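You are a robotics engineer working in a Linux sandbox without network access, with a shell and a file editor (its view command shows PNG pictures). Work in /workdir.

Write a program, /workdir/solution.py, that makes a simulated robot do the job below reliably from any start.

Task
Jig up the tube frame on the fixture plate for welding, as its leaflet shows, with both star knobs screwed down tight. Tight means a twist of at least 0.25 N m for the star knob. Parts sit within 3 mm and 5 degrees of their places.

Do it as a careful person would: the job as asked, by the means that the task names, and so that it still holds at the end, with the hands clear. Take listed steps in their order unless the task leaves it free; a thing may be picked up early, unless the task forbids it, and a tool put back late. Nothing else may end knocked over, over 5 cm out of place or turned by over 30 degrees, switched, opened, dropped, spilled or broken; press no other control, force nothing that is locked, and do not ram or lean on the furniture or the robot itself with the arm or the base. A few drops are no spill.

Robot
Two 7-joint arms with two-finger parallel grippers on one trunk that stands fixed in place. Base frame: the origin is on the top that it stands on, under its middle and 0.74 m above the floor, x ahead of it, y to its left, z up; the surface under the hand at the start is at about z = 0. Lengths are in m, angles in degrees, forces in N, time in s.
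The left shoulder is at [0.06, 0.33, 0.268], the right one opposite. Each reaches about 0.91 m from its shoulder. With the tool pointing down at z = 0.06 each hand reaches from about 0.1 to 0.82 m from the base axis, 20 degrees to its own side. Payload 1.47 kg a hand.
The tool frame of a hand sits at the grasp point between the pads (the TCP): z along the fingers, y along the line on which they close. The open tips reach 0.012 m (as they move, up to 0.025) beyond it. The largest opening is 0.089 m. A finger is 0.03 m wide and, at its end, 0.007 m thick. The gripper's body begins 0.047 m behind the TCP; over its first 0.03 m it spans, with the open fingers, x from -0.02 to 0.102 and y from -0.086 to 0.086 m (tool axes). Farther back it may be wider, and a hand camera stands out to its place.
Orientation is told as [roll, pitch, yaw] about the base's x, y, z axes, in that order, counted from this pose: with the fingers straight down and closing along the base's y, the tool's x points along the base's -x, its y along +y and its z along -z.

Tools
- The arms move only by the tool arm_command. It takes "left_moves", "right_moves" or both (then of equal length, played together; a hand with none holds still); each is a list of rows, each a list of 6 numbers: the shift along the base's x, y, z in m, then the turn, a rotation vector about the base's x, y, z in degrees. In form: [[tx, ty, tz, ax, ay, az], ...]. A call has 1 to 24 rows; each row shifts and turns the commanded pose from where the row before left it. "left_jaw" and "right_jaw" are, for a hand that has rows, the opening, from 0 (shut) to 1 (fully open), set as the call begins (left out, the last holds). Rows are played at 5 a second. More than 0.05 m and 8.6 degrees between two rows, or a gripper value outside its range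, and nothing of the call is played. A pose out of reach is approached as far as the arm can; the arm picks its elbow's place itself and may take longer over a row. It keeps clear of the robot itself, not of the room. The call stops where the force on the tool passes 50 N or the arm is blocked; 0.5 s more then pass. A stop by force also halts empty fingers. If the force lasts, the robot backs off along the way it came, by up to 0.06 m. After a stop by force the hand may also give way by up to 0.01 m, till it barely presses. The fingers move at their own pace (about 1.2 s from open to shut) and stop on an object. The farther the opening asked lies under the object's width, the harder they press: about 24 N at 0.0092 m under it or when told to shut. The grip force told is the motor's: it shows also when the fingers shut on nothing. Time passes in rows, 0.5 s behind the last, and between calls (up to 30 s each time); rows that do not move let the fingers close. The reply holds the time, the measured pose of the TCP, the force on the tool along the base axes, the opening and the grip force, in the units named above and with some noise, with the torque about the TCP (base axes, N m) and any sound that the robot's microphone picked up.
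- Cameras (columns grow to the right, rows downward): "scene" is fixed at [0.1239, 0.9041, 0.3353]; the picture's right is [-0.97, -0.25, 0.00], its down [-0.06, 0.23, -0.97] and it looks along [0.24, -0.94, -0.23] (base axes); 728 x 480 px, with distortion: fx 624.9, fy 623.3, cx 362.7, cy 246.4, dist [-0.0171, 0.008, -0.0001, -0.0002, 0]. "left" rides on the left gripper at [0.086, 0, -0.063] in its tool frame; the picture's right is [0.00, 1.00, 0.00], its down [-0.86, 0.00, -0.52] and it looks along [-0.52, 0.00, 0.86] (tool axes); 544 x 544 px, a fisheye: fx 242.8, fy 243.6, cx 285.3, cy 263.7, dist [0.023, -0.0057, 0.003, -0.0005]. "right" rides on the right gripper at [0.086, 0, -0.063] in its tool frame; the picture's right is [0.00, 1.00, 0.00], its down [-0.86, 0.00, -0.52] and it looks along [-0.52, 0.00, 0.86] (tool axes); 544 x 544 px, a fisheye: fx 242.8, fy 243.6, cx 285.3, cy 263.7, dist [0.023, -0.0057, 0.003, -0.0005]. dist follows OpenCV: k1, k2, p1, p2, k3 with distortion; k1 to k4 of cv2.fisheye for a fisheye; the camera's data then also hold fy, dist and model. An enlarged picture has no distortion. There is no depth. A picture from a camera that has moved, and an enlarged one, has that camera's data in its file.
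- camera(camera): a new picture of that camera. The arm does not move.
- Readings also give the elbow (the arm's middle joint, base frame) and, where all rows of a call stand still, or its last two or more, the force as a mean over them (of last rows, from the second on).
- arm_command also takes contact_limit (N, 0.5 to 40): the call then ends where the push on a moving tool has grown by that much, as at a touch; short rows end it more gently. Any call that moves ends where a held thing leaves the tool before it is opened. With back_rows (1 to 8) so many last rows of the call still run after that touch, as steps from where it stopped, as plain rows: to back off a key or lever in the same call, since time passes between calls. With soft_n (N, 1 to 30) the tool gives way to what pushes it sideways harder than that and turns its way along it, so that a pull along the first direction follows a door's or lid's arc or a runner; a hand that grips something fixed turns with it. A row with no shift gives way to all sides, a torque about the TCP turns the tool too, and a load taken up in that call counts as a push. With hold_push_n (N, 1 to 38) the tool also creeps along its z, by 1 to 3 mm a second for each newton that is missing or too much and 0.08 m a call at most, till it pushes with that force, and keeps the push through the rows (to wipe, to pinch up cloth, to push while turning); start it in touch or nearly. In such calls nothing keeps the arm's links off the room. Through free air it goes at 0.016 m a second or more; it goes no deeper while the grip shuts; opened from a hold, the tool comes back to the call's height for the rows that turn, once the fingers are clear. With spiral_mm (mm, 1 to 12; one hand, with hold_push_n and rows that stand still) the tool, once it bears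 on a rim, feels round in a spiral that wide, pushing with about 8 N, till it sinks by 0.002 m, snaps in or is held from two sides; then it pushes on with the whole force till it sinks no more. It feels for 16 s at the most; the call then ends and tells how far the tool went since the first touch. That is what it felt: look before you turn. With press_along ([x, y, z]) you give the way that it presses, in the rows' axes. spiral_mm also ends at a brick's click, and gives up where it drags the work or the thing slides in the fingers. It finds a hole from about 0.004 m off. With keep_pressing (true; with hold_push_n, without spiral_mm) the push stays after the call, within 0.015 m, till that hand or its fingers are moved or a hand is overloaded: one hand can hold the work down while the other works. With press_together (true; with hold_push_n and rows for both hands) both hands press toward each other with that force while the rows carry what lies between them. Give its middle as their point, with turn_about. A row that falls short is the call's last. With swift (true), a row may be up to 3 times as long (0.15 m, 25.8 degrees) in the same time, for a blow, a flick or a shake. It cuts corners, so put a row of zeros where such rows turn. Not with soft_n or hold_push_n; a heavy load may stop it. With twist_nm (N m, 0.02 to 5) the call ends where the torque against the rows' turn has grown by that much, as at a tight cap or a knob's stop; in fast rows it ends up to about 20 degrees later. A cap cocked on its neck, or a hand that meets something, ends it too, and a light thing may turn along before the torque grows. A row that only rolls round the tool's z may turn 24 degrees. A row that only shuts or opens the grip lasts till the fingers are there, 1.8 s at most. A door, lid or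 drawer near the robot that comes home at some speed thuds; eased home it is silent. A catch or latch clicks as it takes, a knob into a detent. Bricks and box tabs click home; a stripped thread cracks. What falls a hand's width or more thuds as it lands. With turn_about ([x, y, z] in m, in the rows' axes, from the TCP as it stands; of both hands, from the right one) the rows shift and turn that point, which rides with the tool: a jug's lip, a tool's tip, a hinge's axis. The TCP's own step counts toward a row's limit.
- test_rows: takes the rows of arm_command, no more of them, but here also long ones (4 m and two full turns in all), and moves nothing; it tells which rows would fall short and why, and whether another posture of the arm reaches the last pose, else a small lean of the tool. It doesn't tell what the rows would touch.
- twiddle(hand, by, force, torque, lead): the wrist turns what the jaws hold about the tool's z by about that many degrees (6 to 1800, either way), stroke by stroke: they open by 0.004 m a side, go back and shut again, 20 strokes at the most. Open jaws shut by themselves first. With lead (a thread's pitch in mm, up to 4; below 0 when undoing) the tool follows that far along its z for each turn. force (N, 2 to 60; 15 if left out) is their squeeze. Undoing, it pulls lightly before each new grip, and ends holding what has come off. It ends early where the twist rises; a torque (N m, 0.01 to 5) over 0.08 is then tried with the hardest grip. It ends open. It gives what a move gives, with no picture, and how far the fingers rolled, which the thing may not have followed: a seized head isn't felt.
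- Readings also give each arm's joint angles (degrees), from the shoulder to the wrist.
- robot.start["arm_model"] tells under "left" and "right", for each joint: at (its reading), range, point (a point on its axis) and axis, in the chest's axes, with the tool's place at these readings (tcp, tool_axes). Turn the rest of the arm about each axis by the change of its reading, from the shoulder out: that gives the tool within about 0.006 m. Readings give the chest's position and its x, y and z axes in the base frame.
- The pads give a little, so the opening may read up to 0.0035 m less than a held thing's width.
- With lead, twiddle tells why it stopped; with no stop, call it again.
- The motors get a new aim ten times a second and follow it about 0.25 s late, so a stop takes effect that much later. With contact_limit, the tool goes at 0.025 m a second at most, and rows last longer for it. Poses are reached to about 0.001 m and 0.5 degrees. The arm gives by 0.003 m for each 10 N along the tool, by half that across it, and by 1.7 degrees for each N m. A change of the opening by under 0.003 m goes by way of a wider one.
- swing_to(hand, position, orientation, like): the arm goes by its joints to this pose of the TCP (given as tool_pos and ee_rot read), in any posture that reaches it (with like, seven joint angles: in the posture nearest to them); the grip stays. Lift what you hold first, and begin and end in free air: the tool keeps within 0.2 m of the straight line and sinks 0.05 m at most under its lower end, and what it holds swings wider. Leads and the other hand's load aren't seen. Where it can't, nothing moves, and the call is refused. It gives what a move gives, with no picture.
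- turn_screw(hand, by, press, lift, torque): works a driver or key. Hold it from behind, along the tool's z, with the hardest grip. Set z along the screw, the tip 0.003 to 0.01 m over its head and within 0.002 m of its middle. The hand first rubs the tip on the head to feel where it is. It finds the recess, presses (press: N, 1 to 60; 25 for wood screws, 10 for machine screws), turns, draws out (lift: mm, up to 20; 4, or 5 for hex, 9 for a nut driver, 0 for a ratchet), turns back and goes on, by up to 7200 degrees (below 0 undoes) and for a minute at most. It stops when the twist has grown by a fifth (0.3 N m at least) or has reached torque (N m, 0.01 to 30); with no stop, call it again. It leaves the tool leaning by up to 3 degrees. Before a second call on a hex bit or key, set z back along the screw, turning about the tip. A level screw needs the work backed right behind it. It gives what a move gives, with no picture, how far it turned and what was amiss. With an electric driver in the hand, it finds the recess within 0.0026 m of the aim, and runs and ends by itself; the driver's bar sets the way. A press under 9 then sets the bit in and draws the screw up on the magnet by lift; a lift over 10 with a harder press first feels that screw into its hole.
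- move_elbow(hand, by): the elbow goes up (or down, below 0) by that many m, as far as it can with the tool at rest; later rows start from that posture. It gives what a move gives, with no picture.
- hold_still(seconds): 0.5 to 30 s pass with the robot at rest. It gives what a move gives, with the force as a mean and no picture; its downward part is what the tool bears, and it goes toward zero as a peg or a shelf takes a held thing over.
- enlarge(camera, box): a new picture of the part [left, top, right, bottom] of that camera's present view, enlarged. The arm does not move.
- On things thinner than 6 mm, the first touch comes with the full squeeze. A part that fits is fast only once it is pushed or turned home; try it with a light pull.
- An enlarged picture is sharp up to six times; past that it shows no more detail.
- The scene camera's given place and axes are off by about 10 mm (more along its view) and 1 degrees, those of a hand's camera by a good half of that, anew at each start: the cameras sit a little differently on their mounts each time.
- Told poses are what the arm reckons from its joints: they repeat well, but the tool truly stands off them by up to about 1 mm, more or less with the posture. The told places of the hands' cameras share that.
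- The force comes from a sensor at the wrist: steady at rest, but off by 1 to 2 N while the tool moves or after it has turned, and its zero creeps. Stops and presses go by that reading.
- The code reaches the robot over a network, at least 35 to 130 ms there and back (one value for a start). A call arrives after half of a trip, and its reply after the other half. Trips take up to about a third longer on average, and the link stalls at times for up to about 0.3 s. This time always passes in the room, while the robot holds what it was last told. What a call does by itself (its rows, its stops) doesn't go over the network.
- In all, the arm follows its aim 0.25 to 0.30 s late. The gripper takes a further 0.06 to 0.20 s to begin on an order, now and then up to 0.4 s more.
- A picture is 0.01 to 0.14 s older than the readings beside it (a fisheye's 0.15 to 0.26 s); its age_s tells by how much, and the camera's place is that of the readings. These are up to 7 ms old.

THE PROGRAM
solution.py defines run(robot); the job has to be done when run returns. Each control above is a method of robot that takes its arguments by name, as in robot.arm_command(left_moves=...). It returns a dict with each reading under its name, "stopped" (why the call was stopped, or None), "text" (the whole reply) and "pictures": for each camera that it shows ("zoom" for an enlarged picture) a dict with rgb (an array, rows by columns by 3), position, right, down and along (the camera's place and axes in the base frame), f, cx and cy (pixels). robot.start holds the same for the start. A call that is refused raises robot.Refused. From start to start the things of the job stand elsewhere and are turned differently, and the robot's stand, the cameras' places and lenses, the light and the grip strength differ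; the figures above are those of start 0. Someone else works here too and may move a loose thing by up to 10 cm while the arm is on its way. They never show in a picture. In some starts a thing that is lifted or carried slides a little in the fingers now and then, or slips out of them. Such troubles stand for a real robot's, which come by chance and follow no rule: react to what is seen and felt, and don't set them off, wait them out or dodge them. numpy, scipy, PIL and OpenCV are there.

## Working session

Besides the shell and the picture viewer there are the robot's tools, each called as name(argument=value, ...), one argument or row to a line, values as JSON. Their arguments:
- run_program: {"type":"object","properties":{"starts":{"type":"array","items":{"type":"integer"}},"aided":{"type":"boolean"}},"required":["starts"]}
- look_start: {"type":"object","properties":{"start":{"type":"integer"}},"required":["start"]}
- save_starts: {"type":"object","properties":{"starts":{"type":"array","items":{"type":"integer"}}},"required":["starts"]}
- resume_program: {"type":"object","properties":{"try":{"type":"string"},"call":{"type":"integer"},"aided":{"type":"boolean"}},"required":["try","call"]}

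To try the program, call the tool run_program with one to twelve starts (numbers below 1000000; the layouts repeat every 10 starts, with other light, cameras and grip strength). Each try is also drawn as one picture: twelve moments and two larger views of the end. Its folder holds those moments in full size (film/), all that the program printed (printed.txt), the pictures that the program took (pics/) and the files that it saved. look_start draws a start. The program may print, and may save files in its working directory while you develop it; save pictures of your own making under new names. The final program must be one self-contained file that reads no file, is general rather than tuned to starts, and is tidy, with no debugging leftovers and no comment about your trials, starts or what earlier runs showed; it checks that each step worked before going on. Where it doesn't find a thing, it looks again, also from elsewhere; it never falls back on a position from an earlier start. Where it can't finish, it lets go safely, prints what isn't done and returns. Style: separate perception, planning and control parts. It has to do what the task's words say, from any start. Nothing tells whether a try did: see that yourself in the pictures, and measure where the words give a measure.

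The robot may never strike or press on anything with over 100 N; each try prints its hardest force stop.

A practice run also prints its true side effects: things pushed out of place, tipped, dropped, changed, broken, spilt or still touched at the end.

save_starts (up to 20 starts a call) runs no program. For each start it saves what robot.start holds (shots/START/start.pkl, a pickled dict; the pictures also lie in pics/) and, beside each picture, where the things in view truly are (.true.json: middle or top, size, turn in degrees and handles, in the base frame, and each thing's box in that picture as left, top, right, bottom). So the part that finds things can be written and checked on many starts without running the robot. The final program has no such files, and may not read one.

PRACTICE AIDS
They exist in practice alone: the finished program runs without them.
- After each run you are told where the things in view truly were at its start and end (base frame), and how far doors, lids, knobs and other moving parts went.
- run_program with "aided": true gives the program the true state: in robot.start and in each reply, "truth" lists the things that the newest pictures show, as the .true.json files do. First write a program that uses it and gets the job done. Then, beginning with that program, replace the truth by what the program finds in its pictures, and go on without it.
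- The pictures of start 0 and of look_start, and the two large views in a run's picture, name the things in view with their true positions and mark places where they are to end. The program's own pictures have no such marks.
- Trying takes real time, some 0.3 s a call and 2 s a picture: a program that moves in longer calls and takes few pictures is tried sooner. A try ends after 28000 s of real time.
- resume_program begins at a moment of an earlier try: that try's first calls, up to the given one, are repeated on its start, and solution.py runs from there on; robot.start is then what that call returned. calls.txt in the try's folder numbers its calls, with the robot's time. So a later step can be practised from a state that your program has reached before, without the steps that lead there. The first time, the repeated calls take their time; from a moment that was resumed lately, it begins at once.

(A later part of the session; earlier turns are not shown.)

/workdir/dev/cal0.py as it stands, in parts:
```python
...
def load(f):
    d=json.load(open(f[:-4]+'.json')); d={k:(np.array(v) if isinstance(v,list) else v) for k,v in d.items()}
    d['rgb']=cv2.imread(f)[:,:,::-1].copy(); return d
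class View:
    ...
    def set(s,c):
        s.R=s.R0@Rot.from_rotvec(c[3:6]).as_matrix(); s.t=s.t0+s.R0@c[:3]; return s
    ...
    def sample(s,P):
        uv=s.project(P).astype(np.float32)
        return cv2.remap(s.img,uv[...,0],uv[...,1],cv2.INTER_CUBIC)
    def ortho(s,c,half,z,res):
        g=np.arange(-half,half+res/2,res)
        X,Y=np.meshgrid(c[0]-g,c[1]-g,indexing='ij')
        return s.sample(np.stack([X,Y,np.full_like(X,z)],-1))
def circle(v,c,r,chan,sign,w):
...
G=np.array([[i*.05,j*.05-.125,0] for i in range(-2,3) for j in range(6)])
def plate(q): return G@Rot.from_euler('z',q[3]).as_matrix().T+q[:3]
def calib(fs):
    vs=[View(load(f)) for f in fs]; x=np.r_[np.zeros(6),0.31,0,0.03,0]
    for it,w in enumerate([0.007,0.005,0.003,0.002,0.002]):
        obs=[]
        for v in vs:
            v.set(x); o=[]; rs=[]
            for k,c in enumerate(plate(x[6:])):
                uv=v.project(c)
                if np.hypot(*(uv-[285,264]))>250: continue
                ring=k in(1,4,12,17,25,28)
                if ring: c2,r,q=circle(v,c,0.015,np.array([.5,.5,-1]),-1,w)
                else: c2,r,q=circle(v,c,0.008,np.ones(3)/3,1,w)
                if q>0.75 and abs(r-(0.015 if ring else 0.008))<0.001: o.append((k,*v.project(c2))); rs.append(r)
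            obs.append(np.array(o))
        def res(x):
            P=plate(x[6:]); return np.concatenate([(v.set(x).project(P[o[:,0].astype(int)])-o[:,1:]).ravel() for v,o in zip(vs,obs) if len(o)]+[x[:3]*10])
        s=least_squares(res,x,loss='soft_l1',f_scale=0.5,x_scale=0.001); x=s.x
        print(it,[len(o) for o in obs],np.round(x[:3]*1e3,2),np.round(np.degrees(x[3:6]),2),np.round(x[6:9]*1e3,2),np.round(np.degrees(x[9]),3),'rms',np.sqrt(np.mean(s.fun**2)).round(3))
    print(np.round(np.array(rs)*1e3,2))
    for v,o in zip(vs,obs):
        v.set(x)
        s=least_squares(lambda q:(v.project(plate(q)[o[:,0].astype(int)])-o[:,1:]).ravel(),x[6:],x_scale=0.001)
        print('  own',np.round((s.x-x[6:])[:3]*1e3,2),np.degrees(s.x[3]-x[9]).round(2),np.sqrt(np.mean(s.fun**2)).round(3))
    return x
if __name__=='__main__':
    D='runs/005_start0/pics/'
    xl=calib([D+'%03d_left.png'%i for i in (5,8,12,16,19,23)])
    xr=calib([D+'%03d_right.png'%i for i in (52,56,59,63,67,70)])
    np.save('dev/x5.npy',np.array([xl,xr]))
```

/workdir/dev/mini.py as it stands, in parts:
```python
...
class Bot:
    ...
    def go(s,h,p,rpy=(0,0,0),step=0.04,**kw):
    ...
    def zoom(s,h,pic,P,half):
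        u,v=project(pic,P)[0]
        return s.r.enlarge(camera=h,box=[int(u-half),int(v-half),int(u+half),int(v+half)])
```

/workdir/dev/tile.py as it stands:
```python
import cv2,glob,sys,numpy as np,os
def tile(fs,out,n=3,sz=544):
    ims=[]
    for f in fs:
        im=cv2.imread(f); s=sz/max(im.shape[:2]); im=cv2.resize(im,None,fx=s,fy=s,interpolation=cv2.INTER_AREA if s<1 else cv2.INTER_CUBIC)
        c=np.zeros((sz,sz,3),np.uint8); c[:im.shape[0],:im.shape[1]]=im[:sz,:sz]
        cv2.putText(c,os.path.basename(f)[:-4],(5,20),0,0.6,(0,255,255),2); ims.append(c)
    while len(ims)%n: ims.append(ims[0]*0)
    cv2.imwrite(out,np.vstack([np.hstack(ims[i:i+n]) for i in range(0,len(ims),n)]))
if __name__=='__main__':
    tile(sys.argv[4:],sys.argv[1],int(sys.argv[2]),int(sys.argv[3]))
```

View /workdir/dev/a.png

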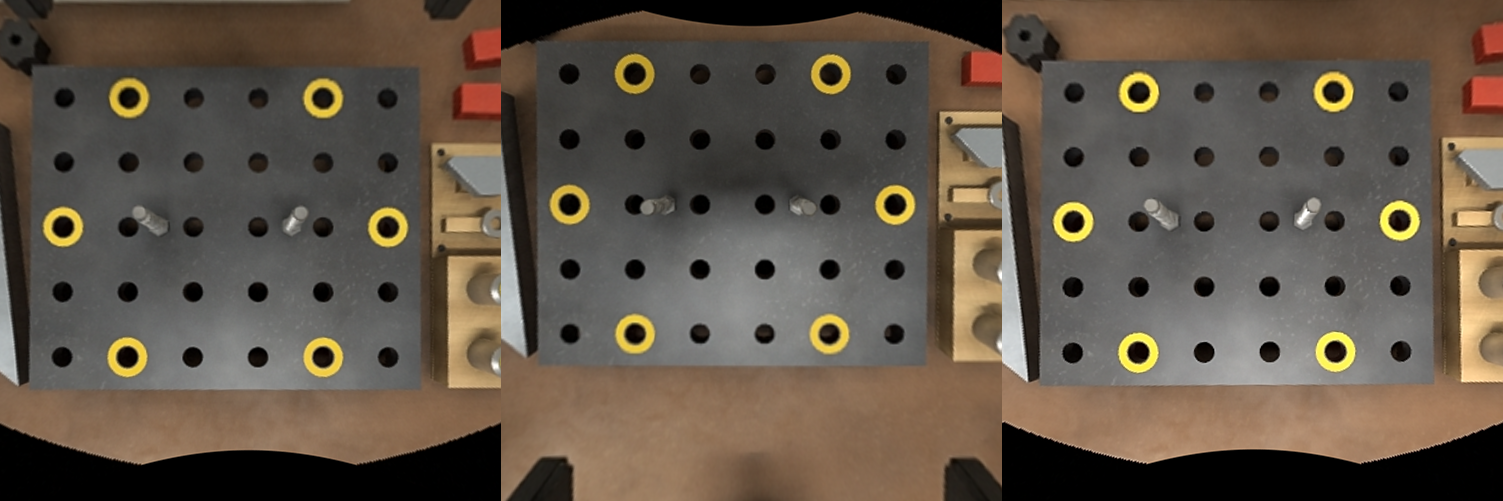

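```bash
cd /workdir; python3 - <<'E'
s=open('dev/cal0.py').read()
s=s.replace("x=np.r_[np.zeros(6),0.31,0,0.03,0]","x=np.r_[np.zeros(6),0.328,0.02,0.04,0]")
s=s.replace("""            v.set(x); o=[]; rs=[]
            for k,c in enumerate(plate(x[6:])):""","""            v.set(x); o=[]; rs=[]
            sh=np.zeros(3)
            if it==0:
                im=v.ortho(x[6:8],0.2,x[8],0.001); y=im@np.array([.5,.5,-1],np.float32)
                t=np.zeros((321,321),np.float32)
                for k in (1,4,12,17,25,28): cv2.circle(t,(int(160-G[k,1]*1e3),int(160-G[k,0]*1e3)),12,1,6)
                m=cv2.matchTemplate(y,t,cv2.TM_CCORR); i,j=np.unravel_index(m.argmax(),m.shape); sh=np.array([40-i,40-j,0])*1e-3
            for k,c in enumerate(plate(x[6:])+sh):""")
open('dev/cal0.py','w').write(s)
E
python3 dev/cal0.py
```

```text
0 [30, 28, 29, 27, 27, 27] [-2.39  3.97  7.53] [-0.67  0.05 -0.07] [326.94  16.86  34.85] -0.011 rms 0.123
1 [30, 27, 29, 26, 27, 27] [-2.4   4.04  7.51] [-0.66  0.06 -0.06] [326.94  16.86  34.88] -0.018 rms 0.13
2 [26, 26, 29, 24, 22, 27] [-2.39  4.    7.51] [-0.67  0.06 -0.07] [326.94  16.86  34.87] -0.014 rms 0.138
3 [23, 24, 26, 21, 22, 27] [-2.38  3.92  7.52] [-0.68  0.05 -0.08] [326.94  16.85  34.82] -0.007 rms 0.136
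4 [23, 21, 27, 23, 21, 26] [-2.36  3.93  7.55] [-0.68  0.05 -0.08] [326.94  16.86  34.8 ] -0.01 rms 0.142
[ 7.82  7.83 14.96  7.82  7.73  7.75  7.83  7.78  7.8   7.8  15.08  7.82
  7.82  7.8  14.98  7.72  7.63  7.71  7.77  7.77  7.74  7.61  7.75  7.67
 15.11  7.64]
  own [ 0.02 -0.03 -0.02] -0.0 0.105
  own [-0.21 -0.04 -0.12] -0.01 0.101
  own [0.07 0.11 0.11] 0.01 0.123
  own [0.06 0.   0.04] -0.0 0.111
  own [-0.01 -0.02  0.03] 0.05 0.075
  own [ 0.07 -0.02 -0.02] 0.0 0.121
0 [30, 24, 29, 29, 29, 27] [ 3.44 -0.93  6.66] [-0.91 -0.18  0.09] [327.57  14.91  34.28] 0.046 rms 0.134
1 [29, 24, 29, 28, 28, 27] [ 3.46 -0.95  6.69] [-0.92 -0.18  0.08] [327.57  14.91  34.24] 0.053 rms 0.139
2 [26, 24, 29, 27, 24, 26] [ 3.47 -1.01  6.7 ] [-0.93 -0.18  0.08] [327.56  14.91  34.18] 0.053 rms 0.147
3 [26, 23, 26, 27, 27, 26] [ 3.47 -1.03  6.69] [-0.93 -0.19  0.08] [327.56  14.91  34.2 ] 0.051 rms 0.149
4 [26, 24, 24, 26, 26, 27] [ 3.48 -0.96  6.71] [-0.91 -0.18  0.08] [327.56  14.92  34.2 ] 0.051 rms 0.148
[ 7.9  14.91  7.88  7.86  7.86  7.85  7.86  7.85  7.81  7.8  15.08  7.87
  7.8   7.81  7.9  14.95  7.91  7.84  7.78  7.82  7.85  7.81  7.77 15.04
  7.73  7.72  7.77]
  own [-0.08  0.03  0.03] -0.01 0.092
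  own [-0.16 -0.03 -0.15] -0.03 0.104
  own [ 0.03  0.01 -0.26] -0.01 0.099
  own [ 0.22 -0.03 -0.04] 0.03 0.087
  own [-0.05 -0.16  0.18] 0.03 0.101
  own [0.04 0.07 0.09] 0.01 0.113
```

```bash
cd /workdir; cat > dev/meas.py <<'E'
import sys; sys.path.insert(0,'dev')
from cal0 import *
D='runs/005_start0/pics/'
xl,xr=np.load('dev/x5.npy')
def V(f,x): return View(load(D+f),x)
def grid(im,c,half,res,step=0.01):
    im=np.ascontiguousarray(im[:,:,::-1].clip(0,255).astype(np.uint8))
    for k in range(-200,200):
        a=k*step
        i=int(round((c[0]+half-a)/res)); j=int(round((c[1]+half-a)/res))
        if 0<=i<len(im): cv2.line(im,(0,i),(12,i),(0,255,0),1); cv2.putText(im,str(round(a*1e3)),(14,i+4),0,.4,(0,255,0))
        if 0<=j<len(im): cv2.line(im,(j,0),(j,12),(0,255,0),1); cv2.putText(im,str(round(a*1e3)),(j-12,24),0,.4,(0,255,0))
    return im
if __name__=='__main__':
    o=[]
    for f,x,c,z in [('075_zoom.png',xr,(0.36,-0.21),0.020),('080_zoom.png',xr,(0.36,-0.21),0.020),('085_zoom.png',xr,(0.25,-0.215),0.051),
                ('032_left.png',xl,(0.47,0.19),0.02),('037_left.png',xl,(0.47,0.19),0.02),('076_zoom.png',xr,(0.45,-0.27),0.012)]:
        o.append(grid(V(f,x).ortho(c,0.045,z,0.00015),c,0.045,0.00015))
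    cv2.imwrite('dev/a.png',np.vstack([np.hstack(o[:3]),np.hstack(o[3:])]))
E
python3 dev/meas.py
```

```text
(no output)
```

View /workdir/dev/a.png

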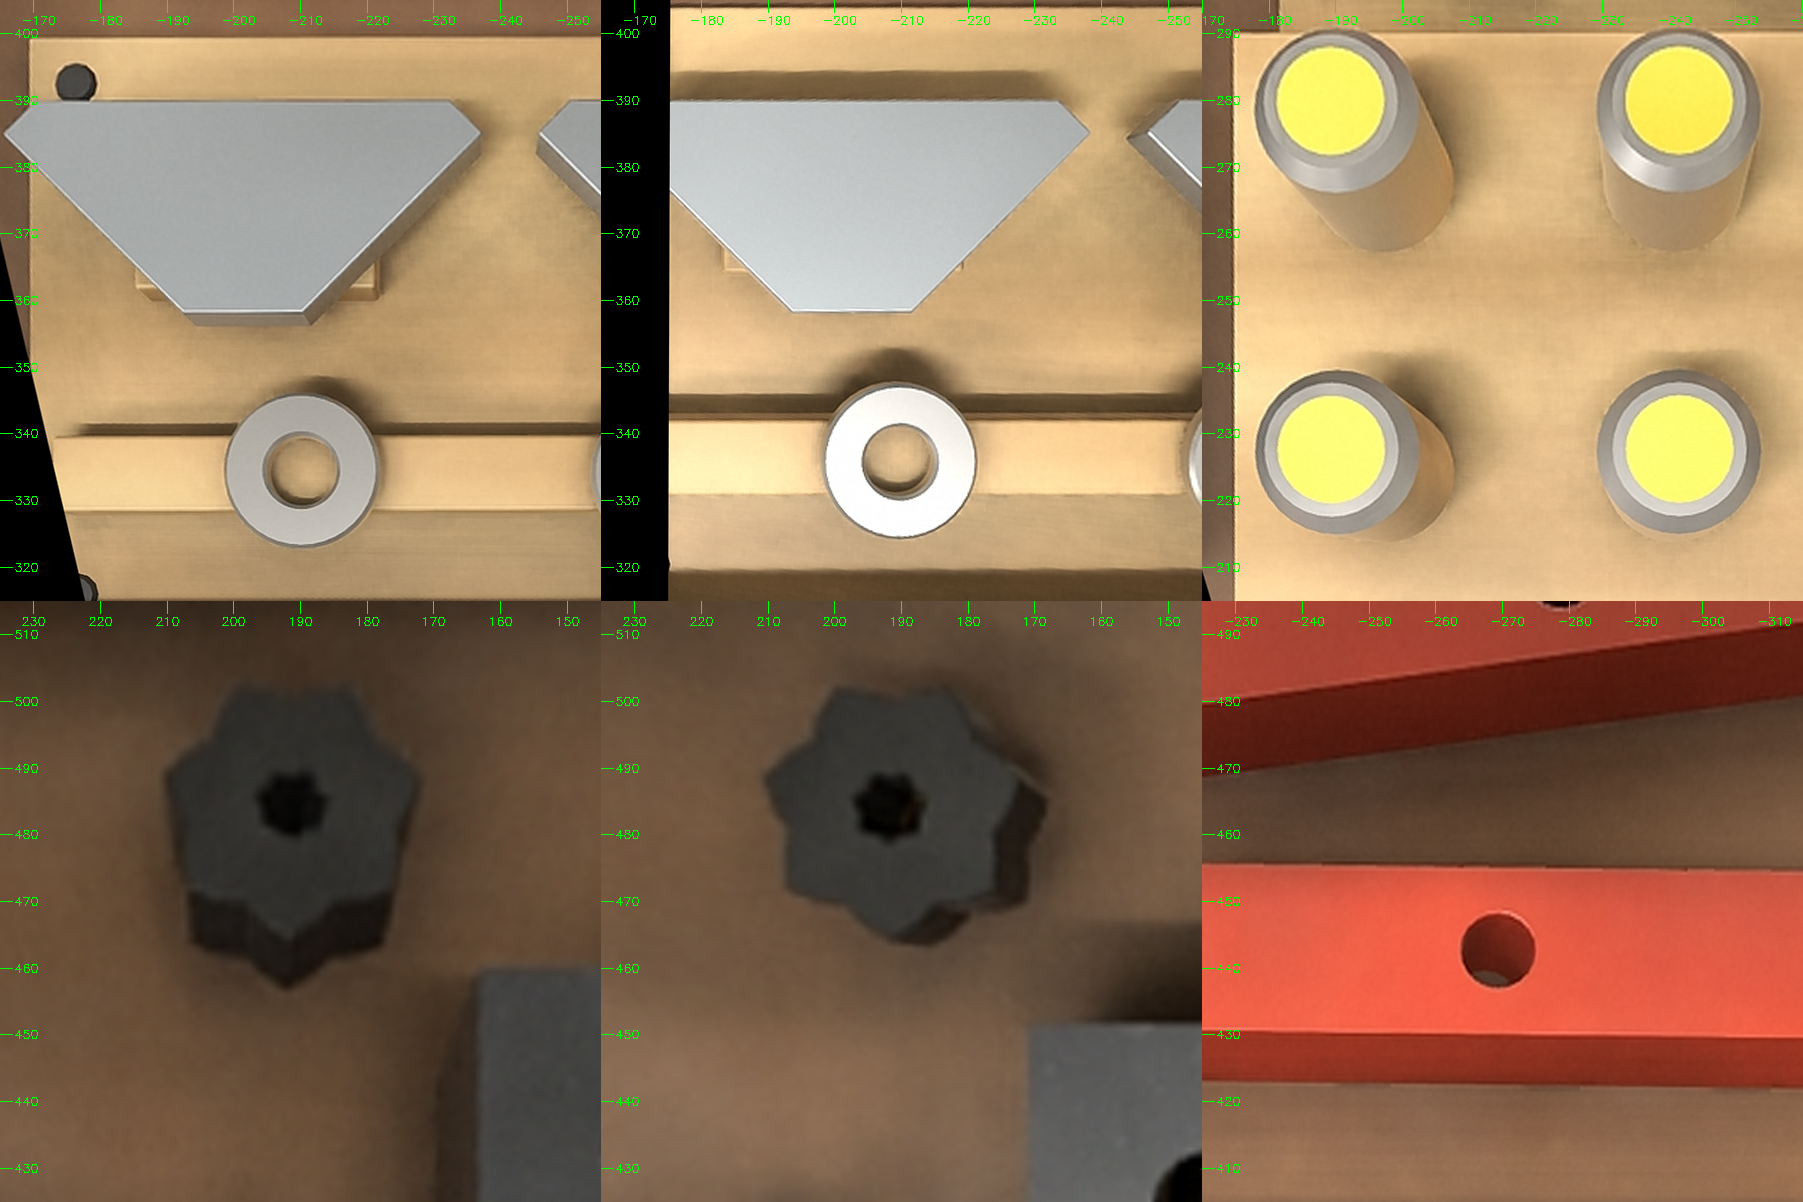

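```bash
cd /workdir; cat > dev/meas2.py <<'E'
import sys; sys.path.insert(0,'dev')
from meas import *
def ray(v,uv):
    p=v.p; d=v.R@np.array([(uv[0]-p['cx'])/p['f'],(uv[1]-p['cy'])/p['f'],1]); return d/np.linalg.norm(d)
def tri(a):
    A=0;b=0
    for v,uv in a:
        d=ray(v,uv); M=np.eye(3)-np.outer(d,d); A=A+M; b=b+M@v.t
    return np.linalg.solve(A,b)
k=544/480
print('stud top',tri([(V('024_zoom.png',xl),(412*k,391*k)),(V('028_zoom.png',xl),((854-480)*k,283*k))]))
# vertical-plane views
def vert(v,c,z0,z1,half,res):
    d=np.array(c)-v.t[:2]; d/=np.linalg.norm(d); e=np.array([d[1],-d[0]])
    Z,S=np.meshgrid(np.arange(z1,z0,-res),np.arange(-half,half,res),indexing='ij')
    im=v.sample(np.stack([c[0]+S*e[0],c[1]+S*e[1],Z],-1))[:,:,::-1].clip(0,255).astype(np.uint8).copy()
    for z in np.arange(0,0.12,0.005):
        i=int((z1-z)/res); cv2.line(im,(0,i),(10,i),(0,255,0)); cv2.putText(im,str(round(z*1e3)),(12,i+4),0,.4,(0,255,0))
    return im
a=vert(V('028_zoom.png',xl),(0.32694,0.06686),0.02,0.11,0.02,0.0001)
c=(0.32694,0.06686)
o=[a]
for f,x,c,z in [('085_zoom.png',xr,(0.28,-0.2),0.024),('080_zoom.png',xr,(0.34,-0.29),0.004),('075_zoom.png',xr,(0.34,-0.28),0.004)]:
    o.append(cv2.resize(grid(V(f,x).ortho(c,0.06,z,0.0002),c,0.06,0.0002),(500,500)))
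    o[-1]=np.vstack([o[-1],np.zeros((len(a)-500,500,3),np.uint8)])
cv2.imwrite('dev/a.png',np.hstack(o))
for f,c in [('024_zoom.png',[0.32694,0.04186,0.0348])]:
    print(circle(V(f,xl),np.array(c),0.008,np.ones(3)/3,1,0.002))
    print(circle(V('023_left.png',xl),np.array(c),0.008,np.ones(3)/3,1,0.002))
# rack corner heights by triangulation
print('rack base corner',tri([(V('075_zoom.png',xr),(17*k,(866-480)*k)),(V('080_zoom.png',xr),((1315-960)*k,(914-480)*k))]))
print('rail end',tri([(V('085_zoom.png',xr),((1535-1440)*k,(886-480)*k)),(V('080_zoom.png',xr),((1138-960)*k,(910-480)*k))]))
for f in ['024_zoom','075_zoom','085_zoom','033_zoom']: print(open(D+f+'.json').read())
print(open(D+'023_left.json').read())
E
python3 dev/meas2.py
```

```text
stud top [0.3273692  0.06709044 0.07950884]
(array([0.32730649, 0.04214536, 0.0348    ]), np.float64(0.007925212332561866), np.float64(1.0))
(array([0.32702213, 0.0417744 , 0.0348    ]), np.float64(0.00781806971215047), np.float64(1.0))
rack base corner [ 0.40702384 -0.31889897  0.00658554]
rail end [ 0.33878394 -0.31264272  0.01318025]
{"position": [0.2738, 0.0516, 0.1942], "right": [0.0038, 1.0, -0.0024], "down": [0.8561, -0.002, 0.5169], "along": [0.5168, -0.0041, -0.8561], "f": 1185.5, "cx": 284.3, "cy": 634.8, "age_s": 0.207}
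{"position": [0.3137, -0.2407, 0.1834], "right": [0.0008, 1.0, 0.0023], "down": [0.8557, -0.0019, 0.5175], "along": [0.5175, 0.0017, -0.8557], "f": 602.1, "cx": 273.0, "cy": 480.4, "age_s": 0.197}
{"position": [0.2039, -0.2401, 0.1931], "right": [0.0006, 1.0, 0.001], "down": [0.8546, -0.0011, 0.5193], "along": [0.5193, 0.0005, -0.8546], "f": 471.5, "cx": 272.7, "cy": 416.7, "age_s": 0.185}
{"position": [0.3634, 0.2008, 0.1849], "right": [0.0011, 1.0, 0.0001], "down": [0.8544, -0.001, 0.5195], "along": [0.5195, -0.0005, -0.8544], "f": 1235.1, "cx": 534.8, "cy": 270.2, "age_s": 0.221}
{"position": [0.2738, 0.0516, 0.1942], "right": [0.0038, 1.0, -0.0024], "down": [0.8561, -0.002, 0.5168], "along": [0.5168, -0.0041, -0.8561], "f": 242.8, "cx": 285.3, "cy": 263.7, "fy": 243.6, "dist": [0.023, -0.0057, 0.003, -0.0005], "model": "fisheye", "age_s": 0.214}
```

View /workdir/dev/a.png

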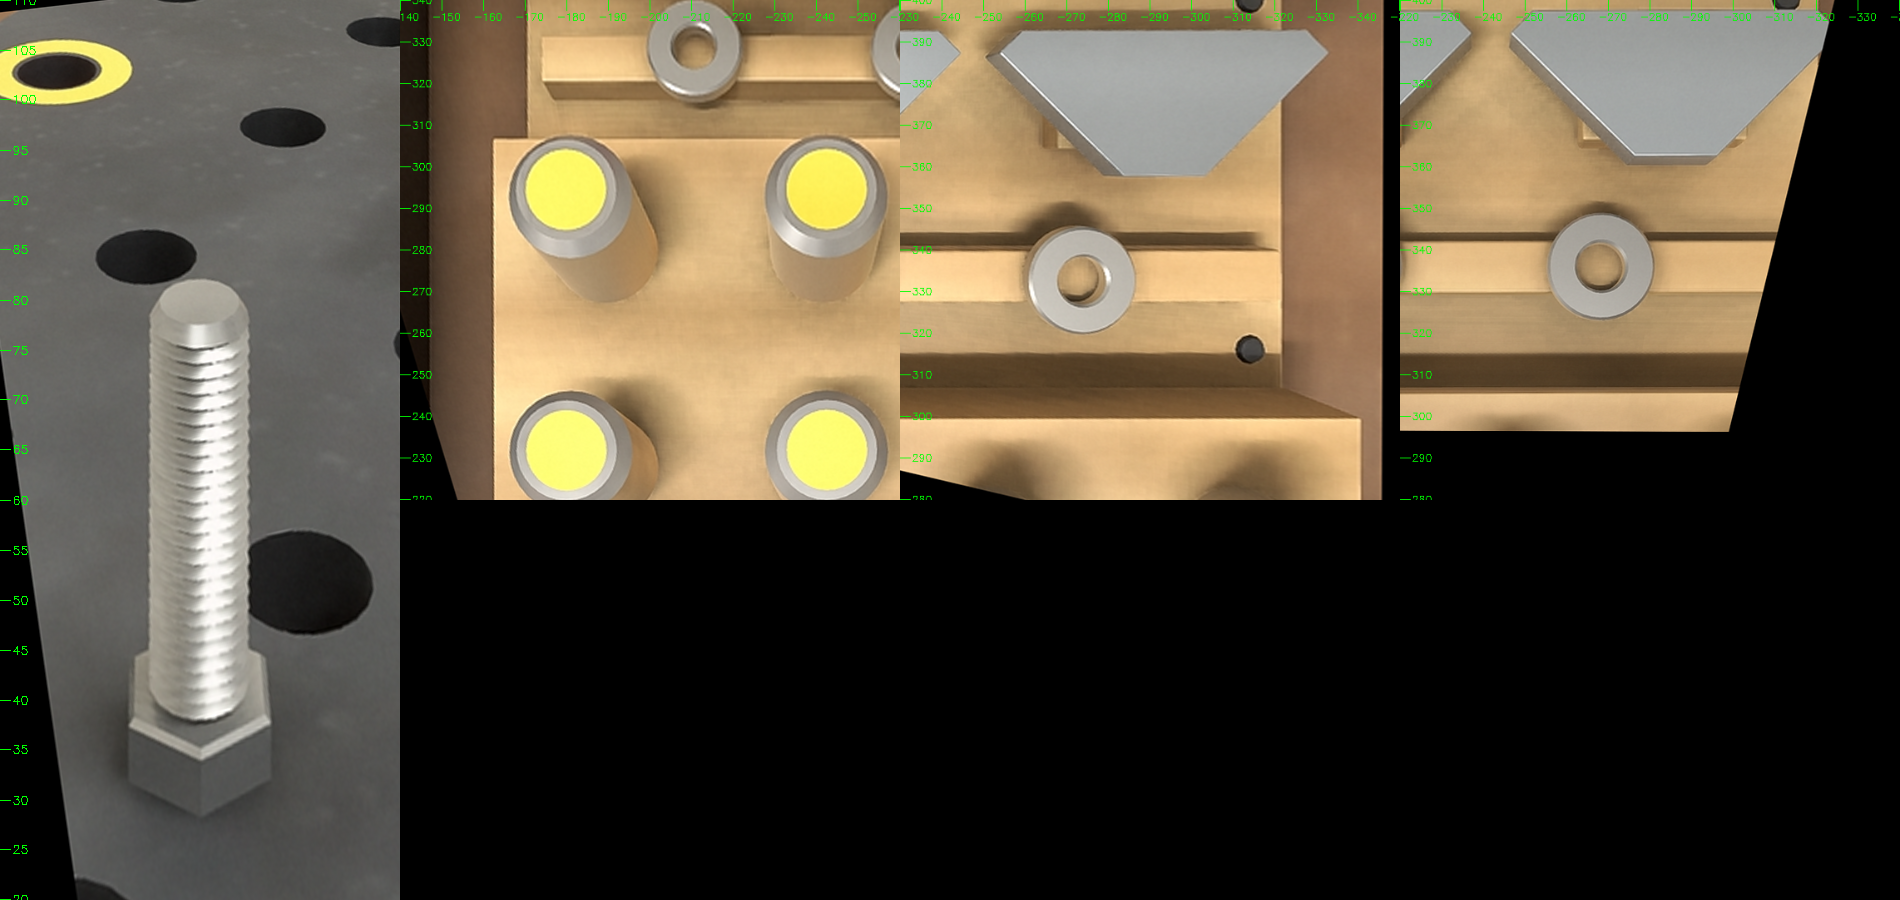

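```bash
cd /workdir; cat dev/mini.py > solution.py; cat >> solution.py <<'E'
def run(robot):
    b=Bot(robot)
    def shot(h):
        r=robot.hold_still(seconds=0.6)
        print('pose',r['right_tool_pos'],r['right_ee_rot'],r['right_opening'])
        return robot.camera(camera=h)['pictures'][h]
    b.go('right',[0.33,-0.10,0.26],(0,0,90-180))
    b.go('left',[0.33,0.06,0.27],(0,-50,-45))
    r=robot.test_rows(left_moves=[[0,0,0,0,0,-45]]); print({k:v for k,v in r.items() if k!='truth'})
    r=robot.test_rows(right_moves=[[-0.103,-0.194,0,0,0,90],[0,0,-0.2,0,0,0]]); print({k:v for k,v in r.items() if k!='truth'})
    r=robot.test_rows(right_moves=[[-0.2,-0.194,0,0,0,90],[0,0,-0.2,0,0,0]]); print({k:v for k,v in r.items() if k!='truth'})
    b.go('left',[0.28,0.12,0.27],(0,0,0))
    b.go('right',[0.40,0.0,0.25],(0,0,0))
    b.go('left',[0.20,0.16,0.25],(0,-35,-35))
    pic=shot('left')
    for yaw in (-35,-125):
      b.go('right',[0.40,0.0,0.25],(0,0,yaw))
      for jaw in (1,0.4,0):
        robot.arm_command(right_moves=[[0]*6],right_jaw=jaw); shot('left'); b.zoom('left',pic,[0.40,0,0.28],55)
    b.go('left',[0.3,0.3,0.3],(0,0,0))
    b.go('right',[0.33,-0.1,0.15],(0,0,0))
    for d in [0.0003]*4+[-0.0003]*4+[0.001,-0.001]:
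        r=robot.arm_command(right_moves=[[d,d,d,0,0,0]]); print(d,r['t'],r['right_tool_pos'],r['right_ee_rot'])
    for i in range(4):
        r=robot.hold_still(seconds=0.5); print(r['t'],r['right_tool_pos'],r['right_ee_rot'],r['right_contact_force'])
    print(r['text'])
    r=robot.arm_command(right_moves=[[0,0,-0.04,0,0,0]]*2); print(r['text'])
    r=robot.arm_command(right_moves=[[0,0,-0.01,0,0,0]]*3,contact_limit=4); print({k:v for k,v in r.items() if k!='truth'})
    r=robot.hold_still(seconds=0.5); print(r['text'])
    r=robot.arm_command(right_moves=[[0,0,0.01,0,0,0]]*3); print(r['text'])
E
```

```text
(no output)
```

run_program(
  starts=[0],
  aided=true,
)

```text
start 0: the program ran to its end; ended at 61 s after 56 calls; force stops 0; side effects: none; picture: runs/006_start0/film.png
truly, at the start (base frame, m): stop pin middle [0.227, -0.19, 0.029], turned -90.0 degrees; stop pin middle [0.227, -0.242, 0.029], turned -90.0 degrees; stop pin middle [0.227, -0.294, 0.029], turned -90.0 degrees; stop pin middle [0.279, -0.19, 0.029], turned -90.0 degrees; stop pin middle [0.279, -0.242, 0.029], turned -90.0 degrees; stop pin middle [0.279, -0.294, 0.029], turned -90.0 degrees; long tube middle [0.309, 0.207, 0.01], turned 7.0 degrees; short tube middle [0.27, 0.313, 0.01], turned 0.0 degrees; corner gusset middle [0.373, -0.202, 0.016], turned -90.0 degrees; clamp bar middle [0.441, -0.27, 0.006], turned -1.0 degrees; clamp washer middle [0.334, -0.21, 0.014], turned -90.0 degrees; long tube middle [0.304, 0.26, 0.01], turned -1.0 degrees; short tube middle [0.292, 0.354, 0.01], turned 0.0 degrees; corner gusset middle [0.373, -0.282, 0.016], turned -90.0 degrees; clamp bar middle [0.498, -0.279, 0.006], turned 8.0 degrees; clamp washer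 middle [0.334, -0.266, 0.014], turned -92.0 degrees
truly, at the end (base frame, m): stop pin middle [0.227, -0.19, 0.029], turned -90.0 degrees; stop pin middle [0.227, -0.242, 0.029], turned -90.0 degrees; stop pin middle [0.227, -0.294, 0.029], turned -90.0 degrees; stop pin middle [0.279, -0.19, 0.029], turned -90.0 degrees; stop pin middle [0.279, -0.242, 0.029], turned -90.0 degrees; stop pin middle [0.279, -0.294, 0.029], turned -90.0 degrees; long tube middle [0.309, 0.207, 0.01], turned 7.0 degrees; short tube middle [0.27, 0.313, 0.01], turned 0.0 degrees; corner gusset middle [0.373, -0.202, 0.016], turned -90.0 degrees; clamp bar middle [0.441, -0.27, 0.006], turned -1.0 degrees; clamp washer middle [0.334, -0.21, 0.014], turned -90.0 degrees; long tube middle [0.304, 0.26, 0.01], turned -1.0 degrees; short tube middle [0.292, 0.354, 0.01], turned 0.0 degrees; corner gusset middle [0.373, -0.282, 0.016], turned -90.0 degrees; clamp bar middle [0.498, -0.279, 0.006], turned 8.0 degrees; clamp washer middle [0.334, -0.266, 0.014], turned -92.0 degrees
.3002, 0.3004, 0.2998], 'left_ee_rot': [-0.2, -0.2, -0.2], 'left_contact_force': [0.2, 0.8, 0.0], 'left_moment': [-0.11, 0.04, 0.0], 'left_opening': 0.0887, 'left_finger_force': 0.0, 'left_joint angles': [48.8, -55.9, -25.9, 142.6, -21.2, 90.1, -146.8], 'left_elbow': [-0.0649, 0.5081, 0.471], 'right_tool_pos': [0.3292, -0.0998, 0.0583], 'right_ee_rot': [-0.1, 0.1, -0.1], 'right_contact_force': [0.0, 0.1, 0.5], 'right_moment': [0.03, 0.0, 0.0], 'right_opening': 0.0, 'right_finger_force': 17.7, 'right_joint angles': [77.1, -3.0, -37.1, 152.4, -3.6, 30.2, -136.7], 'right_elbow': [0.0969, -0.3111, 0.5628], "right joints allow a turn about the tool's z of": [310.0, -40.0], 'chest position': [-0.0002, -0.0001, 0.268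], 'chest axes': [[1.0, 0.0, 0.0], [0.0, 1.0, 0.0], [0.0, 0.0, 1.0]], 'stopped in row 3 (right hand)': "the force on the tool changed by as much as was asked; the commanded pose now lies on the row's line, as far along as the tool got", 'pictures': {}}
t: 59.8
left_tool_pos: [0.3002, 0.3004, 0.2998]
left_ee_rot: [-0.2, -0.2, -0.2]
left_contact_force: [0.2, 0.7, 0.0]
left_mean force: [0.23, 0.78, -0.01]
left_moment: [-0.11, 0.03, 0.0]
left_opening: 0.0887
left_finger_force: 0.0
left_joint angles: [48.8, -55.9, -25.9, 142.6, -21.2, 90.1, -146.8]
left_elbow: [-0.0649, 0.5081, 0.471]
right_tool_pos: [0.3291, -0.1, 0.0583]
right_ee_rot: [0.0, 0.1, -0.1]
right_contact_force: [0.0, -0.2, 0.1]
right_mean force: [0.13, 0.09, 0.25]
right_moment: [0.02, 0.0, 0.0]
right_opening: 0.0
right_finger_force: 18.1
right_joint angles: [77.1, -3.1, -37.1, 152.4, -3.6, 30.2, -136.7]
right_elbow: [0.0971, -0.312, 0.5631]
chest position: [-0.0002, -0.0001, 0.268]
chest axes: [[1.0, 0.0, 0.0], [0.0, 1.0, 0.0], [0.0, 0.0, 1.0]]
t: 61.1
left_tool_pos: [0.3002, 0.3003, 0.2998]
left_ee_rot: [-0.2, -0.2, -0.2]
left_contact_force: [0.3, 0.6, 0.0]
left_moment: [-0.09, 0.04, 0.0]
left_opening: 0.0887
left_finger_force: 0.1
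left_joint angles: [48.8, -55.9, -25.9, 142.6, -21.2, 90.1, -146.8]
left_elbow: [-0.0648, 0.5081, 0.4721]
right_tool_pos: [0.3291, -0.1006, 0.0886]
right_ee_rot: [0.0, 0.1, -0.1]
right_contact_force: [-0.2, 0.2, -0.2]
right_moment: [-0.02, -0.04, 0.0]
right_opening: 0.0
right_finger_force: 18.4
right_joint angles: [75.3, -9.4, -35.7, 151.3, -9.1, 36.8, -132.6]
right_elbow: [0.088, -0.3441, 0.5641]
right joints allow a turn about the tool's z of: [310.0, -80.0]
chest position: [-0.0002, -0.0001, 0.268]
chest axes: [[1.0, 0.0, 0.0], [0.0, 1.0, 0.0], [0.0, 0.0, 1.0]]
```

```bash
cd /workdir; cut -c1-900 runs/006_start0/printed.txt | head -60; cd runs/006_start0/pics; python3 /workdir/dev/tile.py /workdir/dev/b.png 3 544 *zoom.png
```

```text
right [ 0.33 -0.1   0.26] (0, 0, -90) -> [0.3296, -0.1006, 0.2606] [-0.1, -0.1, -90.0] None 3.4
left [0.33 0.06 0.27] (0, -50, -45) -> [0.3302, 0.0602, 0.2705] [-0.2, -49.8, -44.8] None 6.2
{'stopped': None, 'text': 'left hand would fall short: row 1 (row 1: joint 2, 7 at its end (1 is at the shoulder); short by 0.001 m and 8.0 degrees; another posture of the arm reaches the last pose)', 'left hand would fall short': 'row 1 (row 1: joint 2, 7 at its end (1 is at the shoulder); short by 0.001 m and 8.0 degrees; another posture of the arm reaches the last pose)', 'pictures': {}}
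{'stopped': None, 'text': "right hand would fall short: row 2 (row 2: the arm would meet the robot's body; short by 0.15 m and 0.0 degrees; no clear posture reaches the last pose from here; it does with the tool turned by [-15.0, 0.0, 0.0] degrees about the base axes)", 'right hand would fall short': "row 2 (row 2: the arm would meet the robot's body; short by 0.15 m and 0.0 degrees; no clear posture reaches the last pose from here; it does with the tool turned by [-15.0, 0.0, 0.0] degrees about the base axes)", 'pictures': {}}
{'stopped': None, 'text': "right hand would fall short: row 1, 2 (row 1: the arm would meet the robot's body; short by 0.034 m and 11.0 degrees; no clear posture reaches the last pose from here)", 'right hand would fall short': "row 1, 2 (row 1: the arm would meet the robot's body; short by 0.034 m and 11.0 degrees; no clear posture reaches the last pose from here)", 'pictures': {}}
left [0.28 0.12 0.27] (0, 0, 0) -> [0.2799, 0.1197, 0.2707] [-0.3, 0.0, -0.3] None 9.1
right [0.4  0.   0.25] (0, 0, 0) -> [0.3993, -0.0009, 0.2511] [-0.1, 0.1, -0.3] None 12.4
left [0.2  0.16 0.25] (0, -35, -35) -> [0.1996, 0.1603, 0.2493] [0.0, -35.1, -35.1] None 14.8
pose [0.3992, -0.001, 0.2511] [-0.1, 0.1, -0.3] 0.0887
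right [0.4  0.   0.25] (0, 0, -35) -> [0.3993, -0.001, 0.2508] [-0.2, 0.1, -34.9] None 18.0
pose [0.3993, -0.001, 0.2509] [-0.2, 0.1, -34.8] 0.0887
pose [0.3993, -0.0011, 0.2508] [-0.2, 0.1, -34.8] 0.0355
pose [0.3993, -0.0011, 0.2507] [-0.2, 0.1, -34.8] 0.0
right [0.4  0.   0.25] (0, 0, -125) -> [0.3996, -0.0012, 0.2512] [0.0, 0.0, -125.1] None 28.9
pose [0.3996, -0.0012, 0.251] [0.0, 0.0, -125.1] 0.0887
pose [0.3996, -0.0012, 0.251] [0.0, 0.0, -125.1] 0.0352
pose [0.3996, -0.0012, 0.2509] [0.0, 0.0, -125.1] 0.0
left [0.3 0.3 0.3] (0, 0, 0) -> [0.3005, 0.3004, 0.2999] [-0.2, -0.2, -0.2] None 40.1
right [ 0.33 -0.1   0.15] (0, 0, 0) -> [0.329, -0.0997, 0.1516] [0.0, 0.1, -0.1] None 44.3
0.0003 45.1 [0.3292, -0.0996, 0.1517] [0.0, 0.1, -0.1]
0.0003 45.8 [0.3298, -0.0995, 0.1526] [0.0, 0.1, -0.1]
0.0003 46.6 [0.3299, -0.0995, 0.1526] [0.0, 0.1, -0.1]
0.0003 47.4 [0.3299, -0.0995, 0.1525] [0.0, 0.1, -0.1]
-0.0003 48.1 [0.3299, -0.0995, 0.1525] [0.0, 0.1, -0.1]
-0.0003 48.9 [0.3299, -0.0995, 0.1525] [0.0, 0.1, -0.1]
-0.0003 49.7 [0.3295, -0.0994, 0.1521] [0.0, 0.0, -0.1]
-0.0003 50.4 [0.3285, -0.1, 0.1518] [-0.1, 0.1, -0.1]
0.001 51.2 [0.3299, -0.0994, 0.1532] [0.0, 0.1, -0.1]
-0.001 52.0 [0.3289, -0.0997, 0.1518] [0.0, 0.1, -0.1]
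53.0 [0.3289, -0.0998, 0.1517] [0.0, 0.1, -0.1] [0.0, 0.0, 0.1]
54.1 [0.3289, -0.0998, 0.1517] [0.0, 0.1, -0.1] [0.0, 0.0, 0.3]
55.2 [0.3289, -0.0998, 0.1517] [0.0, 0.1, -0.1] [0.2, -0.1, 0.3]
56.2 [0.3289, -0.0998, 0.1517] [0.0, 0.1, -0.1] [-0.1, -0.1, 0.1]
t: 56.2
left_tool_pos: [0.3002, 0.3003, 0.2998]
left_ee_rot: [-0.2, -0.2, -0.2]
left_contact_force: [0.2, 0.5, 0.0]
left_mean force: [0.27, 0.51, 0.05]
left_moment: [-0.07, 0.02, 0.0]
left_opening: 0.0887
left_finger_force: 0.0
left_joint angles: [48.8, -55.9, -25.9, 142.6, -21.2, 90.1, -146.8]
left_elbow: [-0.0651, 0.5078, 0.4711]
right_tool_pos: [0.3289, -0.0998, 0.1517]
right_ee_rot: [0.0, 0.1, -0.1]
right_contact_force: [-0.1, -0.1, 0.1]
right_mean force: [0.01, -0.03, 0.23]
right_moment: [0.01, -0.01, 0.0]
right_opening: 0.0
right_finger_force: 18.2
right_joint angles: [74.4, -19.3, -33.4, 146.8, -13.6, 50.4, -128.5]
right_elbow: [0.073, -0.3911, 0.5592]
chest position: [-0.0002, -0.0001, 0.268]
chest axes: [[1.0, 0.0, 0.0], [0.0, 1.0, 0.0], [0.0, 0.0, 1.0]]
t: 57.2
left_tool_pos: [0.3002, 0.3003, 0.2998]
left_ee_rot: [-0.1, -0.2, -0.2]
left_contact_force: [0.4, 0.6, 0.0]
left_moment: [-0.08, 0.07, -0.01]
left_opening: 0.0887
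```

View /workdir/dev/b.png

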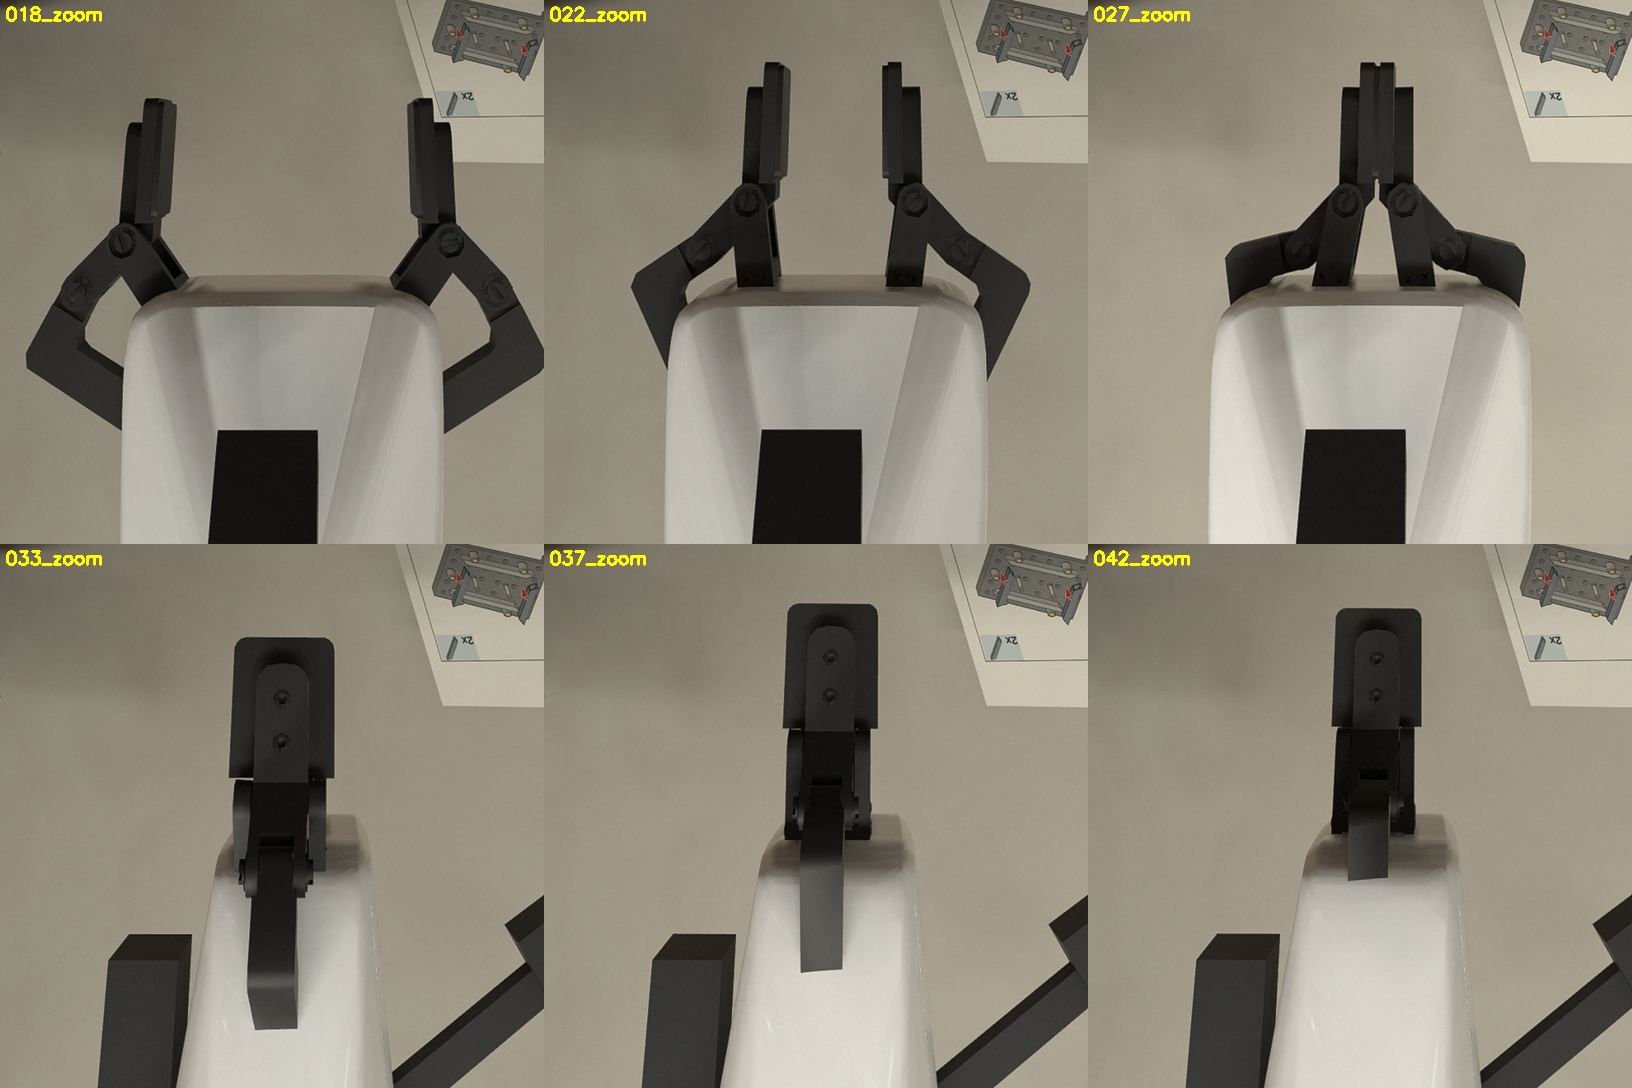

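```bash
cd /workdir; cat dev/mini.py > solution.py; cat >> solution.py <<'E'
def run(robot):
    b=Bot(robot)
    def table(h,pts,yaws):
        print(h,yaws)
        for p in pts:
            out=[]
            for y in yaws:
                d=np.array([p[0],p[1],0.16])-b.p[h]
                r=robot.test_rows(**{h+'_moves':[list(d)+[0,0,y],[0,0,p[2]-0.16,0,0,0]]})
                k=r.get(h+' hand would fall short')
                if k is None: out.append('ok'); last=r['text']
                else: out.append(k[:5].replace('row ','r')+('B' if 'body' in k else 'J' if 'joint' in k else '?')+k.split('short by ')[1][:5])
            print(p,out)
        print(last)
    b.go('left',[0.35,0.38,0.25]); b.go('right',[0.35,-0.15,0.16])
    table('right',[(0.227,-0.294,0.055),(0.227,-0.242,0.055),(0.227,-0.19,0.055),(0.279,-0.294,0.055),(0.334,-0.272,0.037),(0.5,-0.29,0.027),(0.227,-0.058,0.06),(0.227,0.19,0.06),(0.427,0.19,0.06),(0.327,0.24,0.06)],[45,0,-45,-90,-135,-180,-225,-270])
    b.go('right',[0.35,-0.38,0.25]); b.go('left',[0.35,0.15,0.16])
    table('left',[(0.165,0.463,0.027),(0.2,0.463,0.027),(0.191,0.193,0.027),(0.214,0.306,0.027),(0.248,0.311,0.027),(0.28,0.311,0.027),(0.258,0.366,0.027),(0.5,0.3,0.027),(0.25,0.017,0.06),(0.327,-0.085,0.06),(0.327,0.117,0.06),(0.327,0.217,0.06)],[-45,0,90,135,180,225,270])
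E
```

```text
(no output)
```

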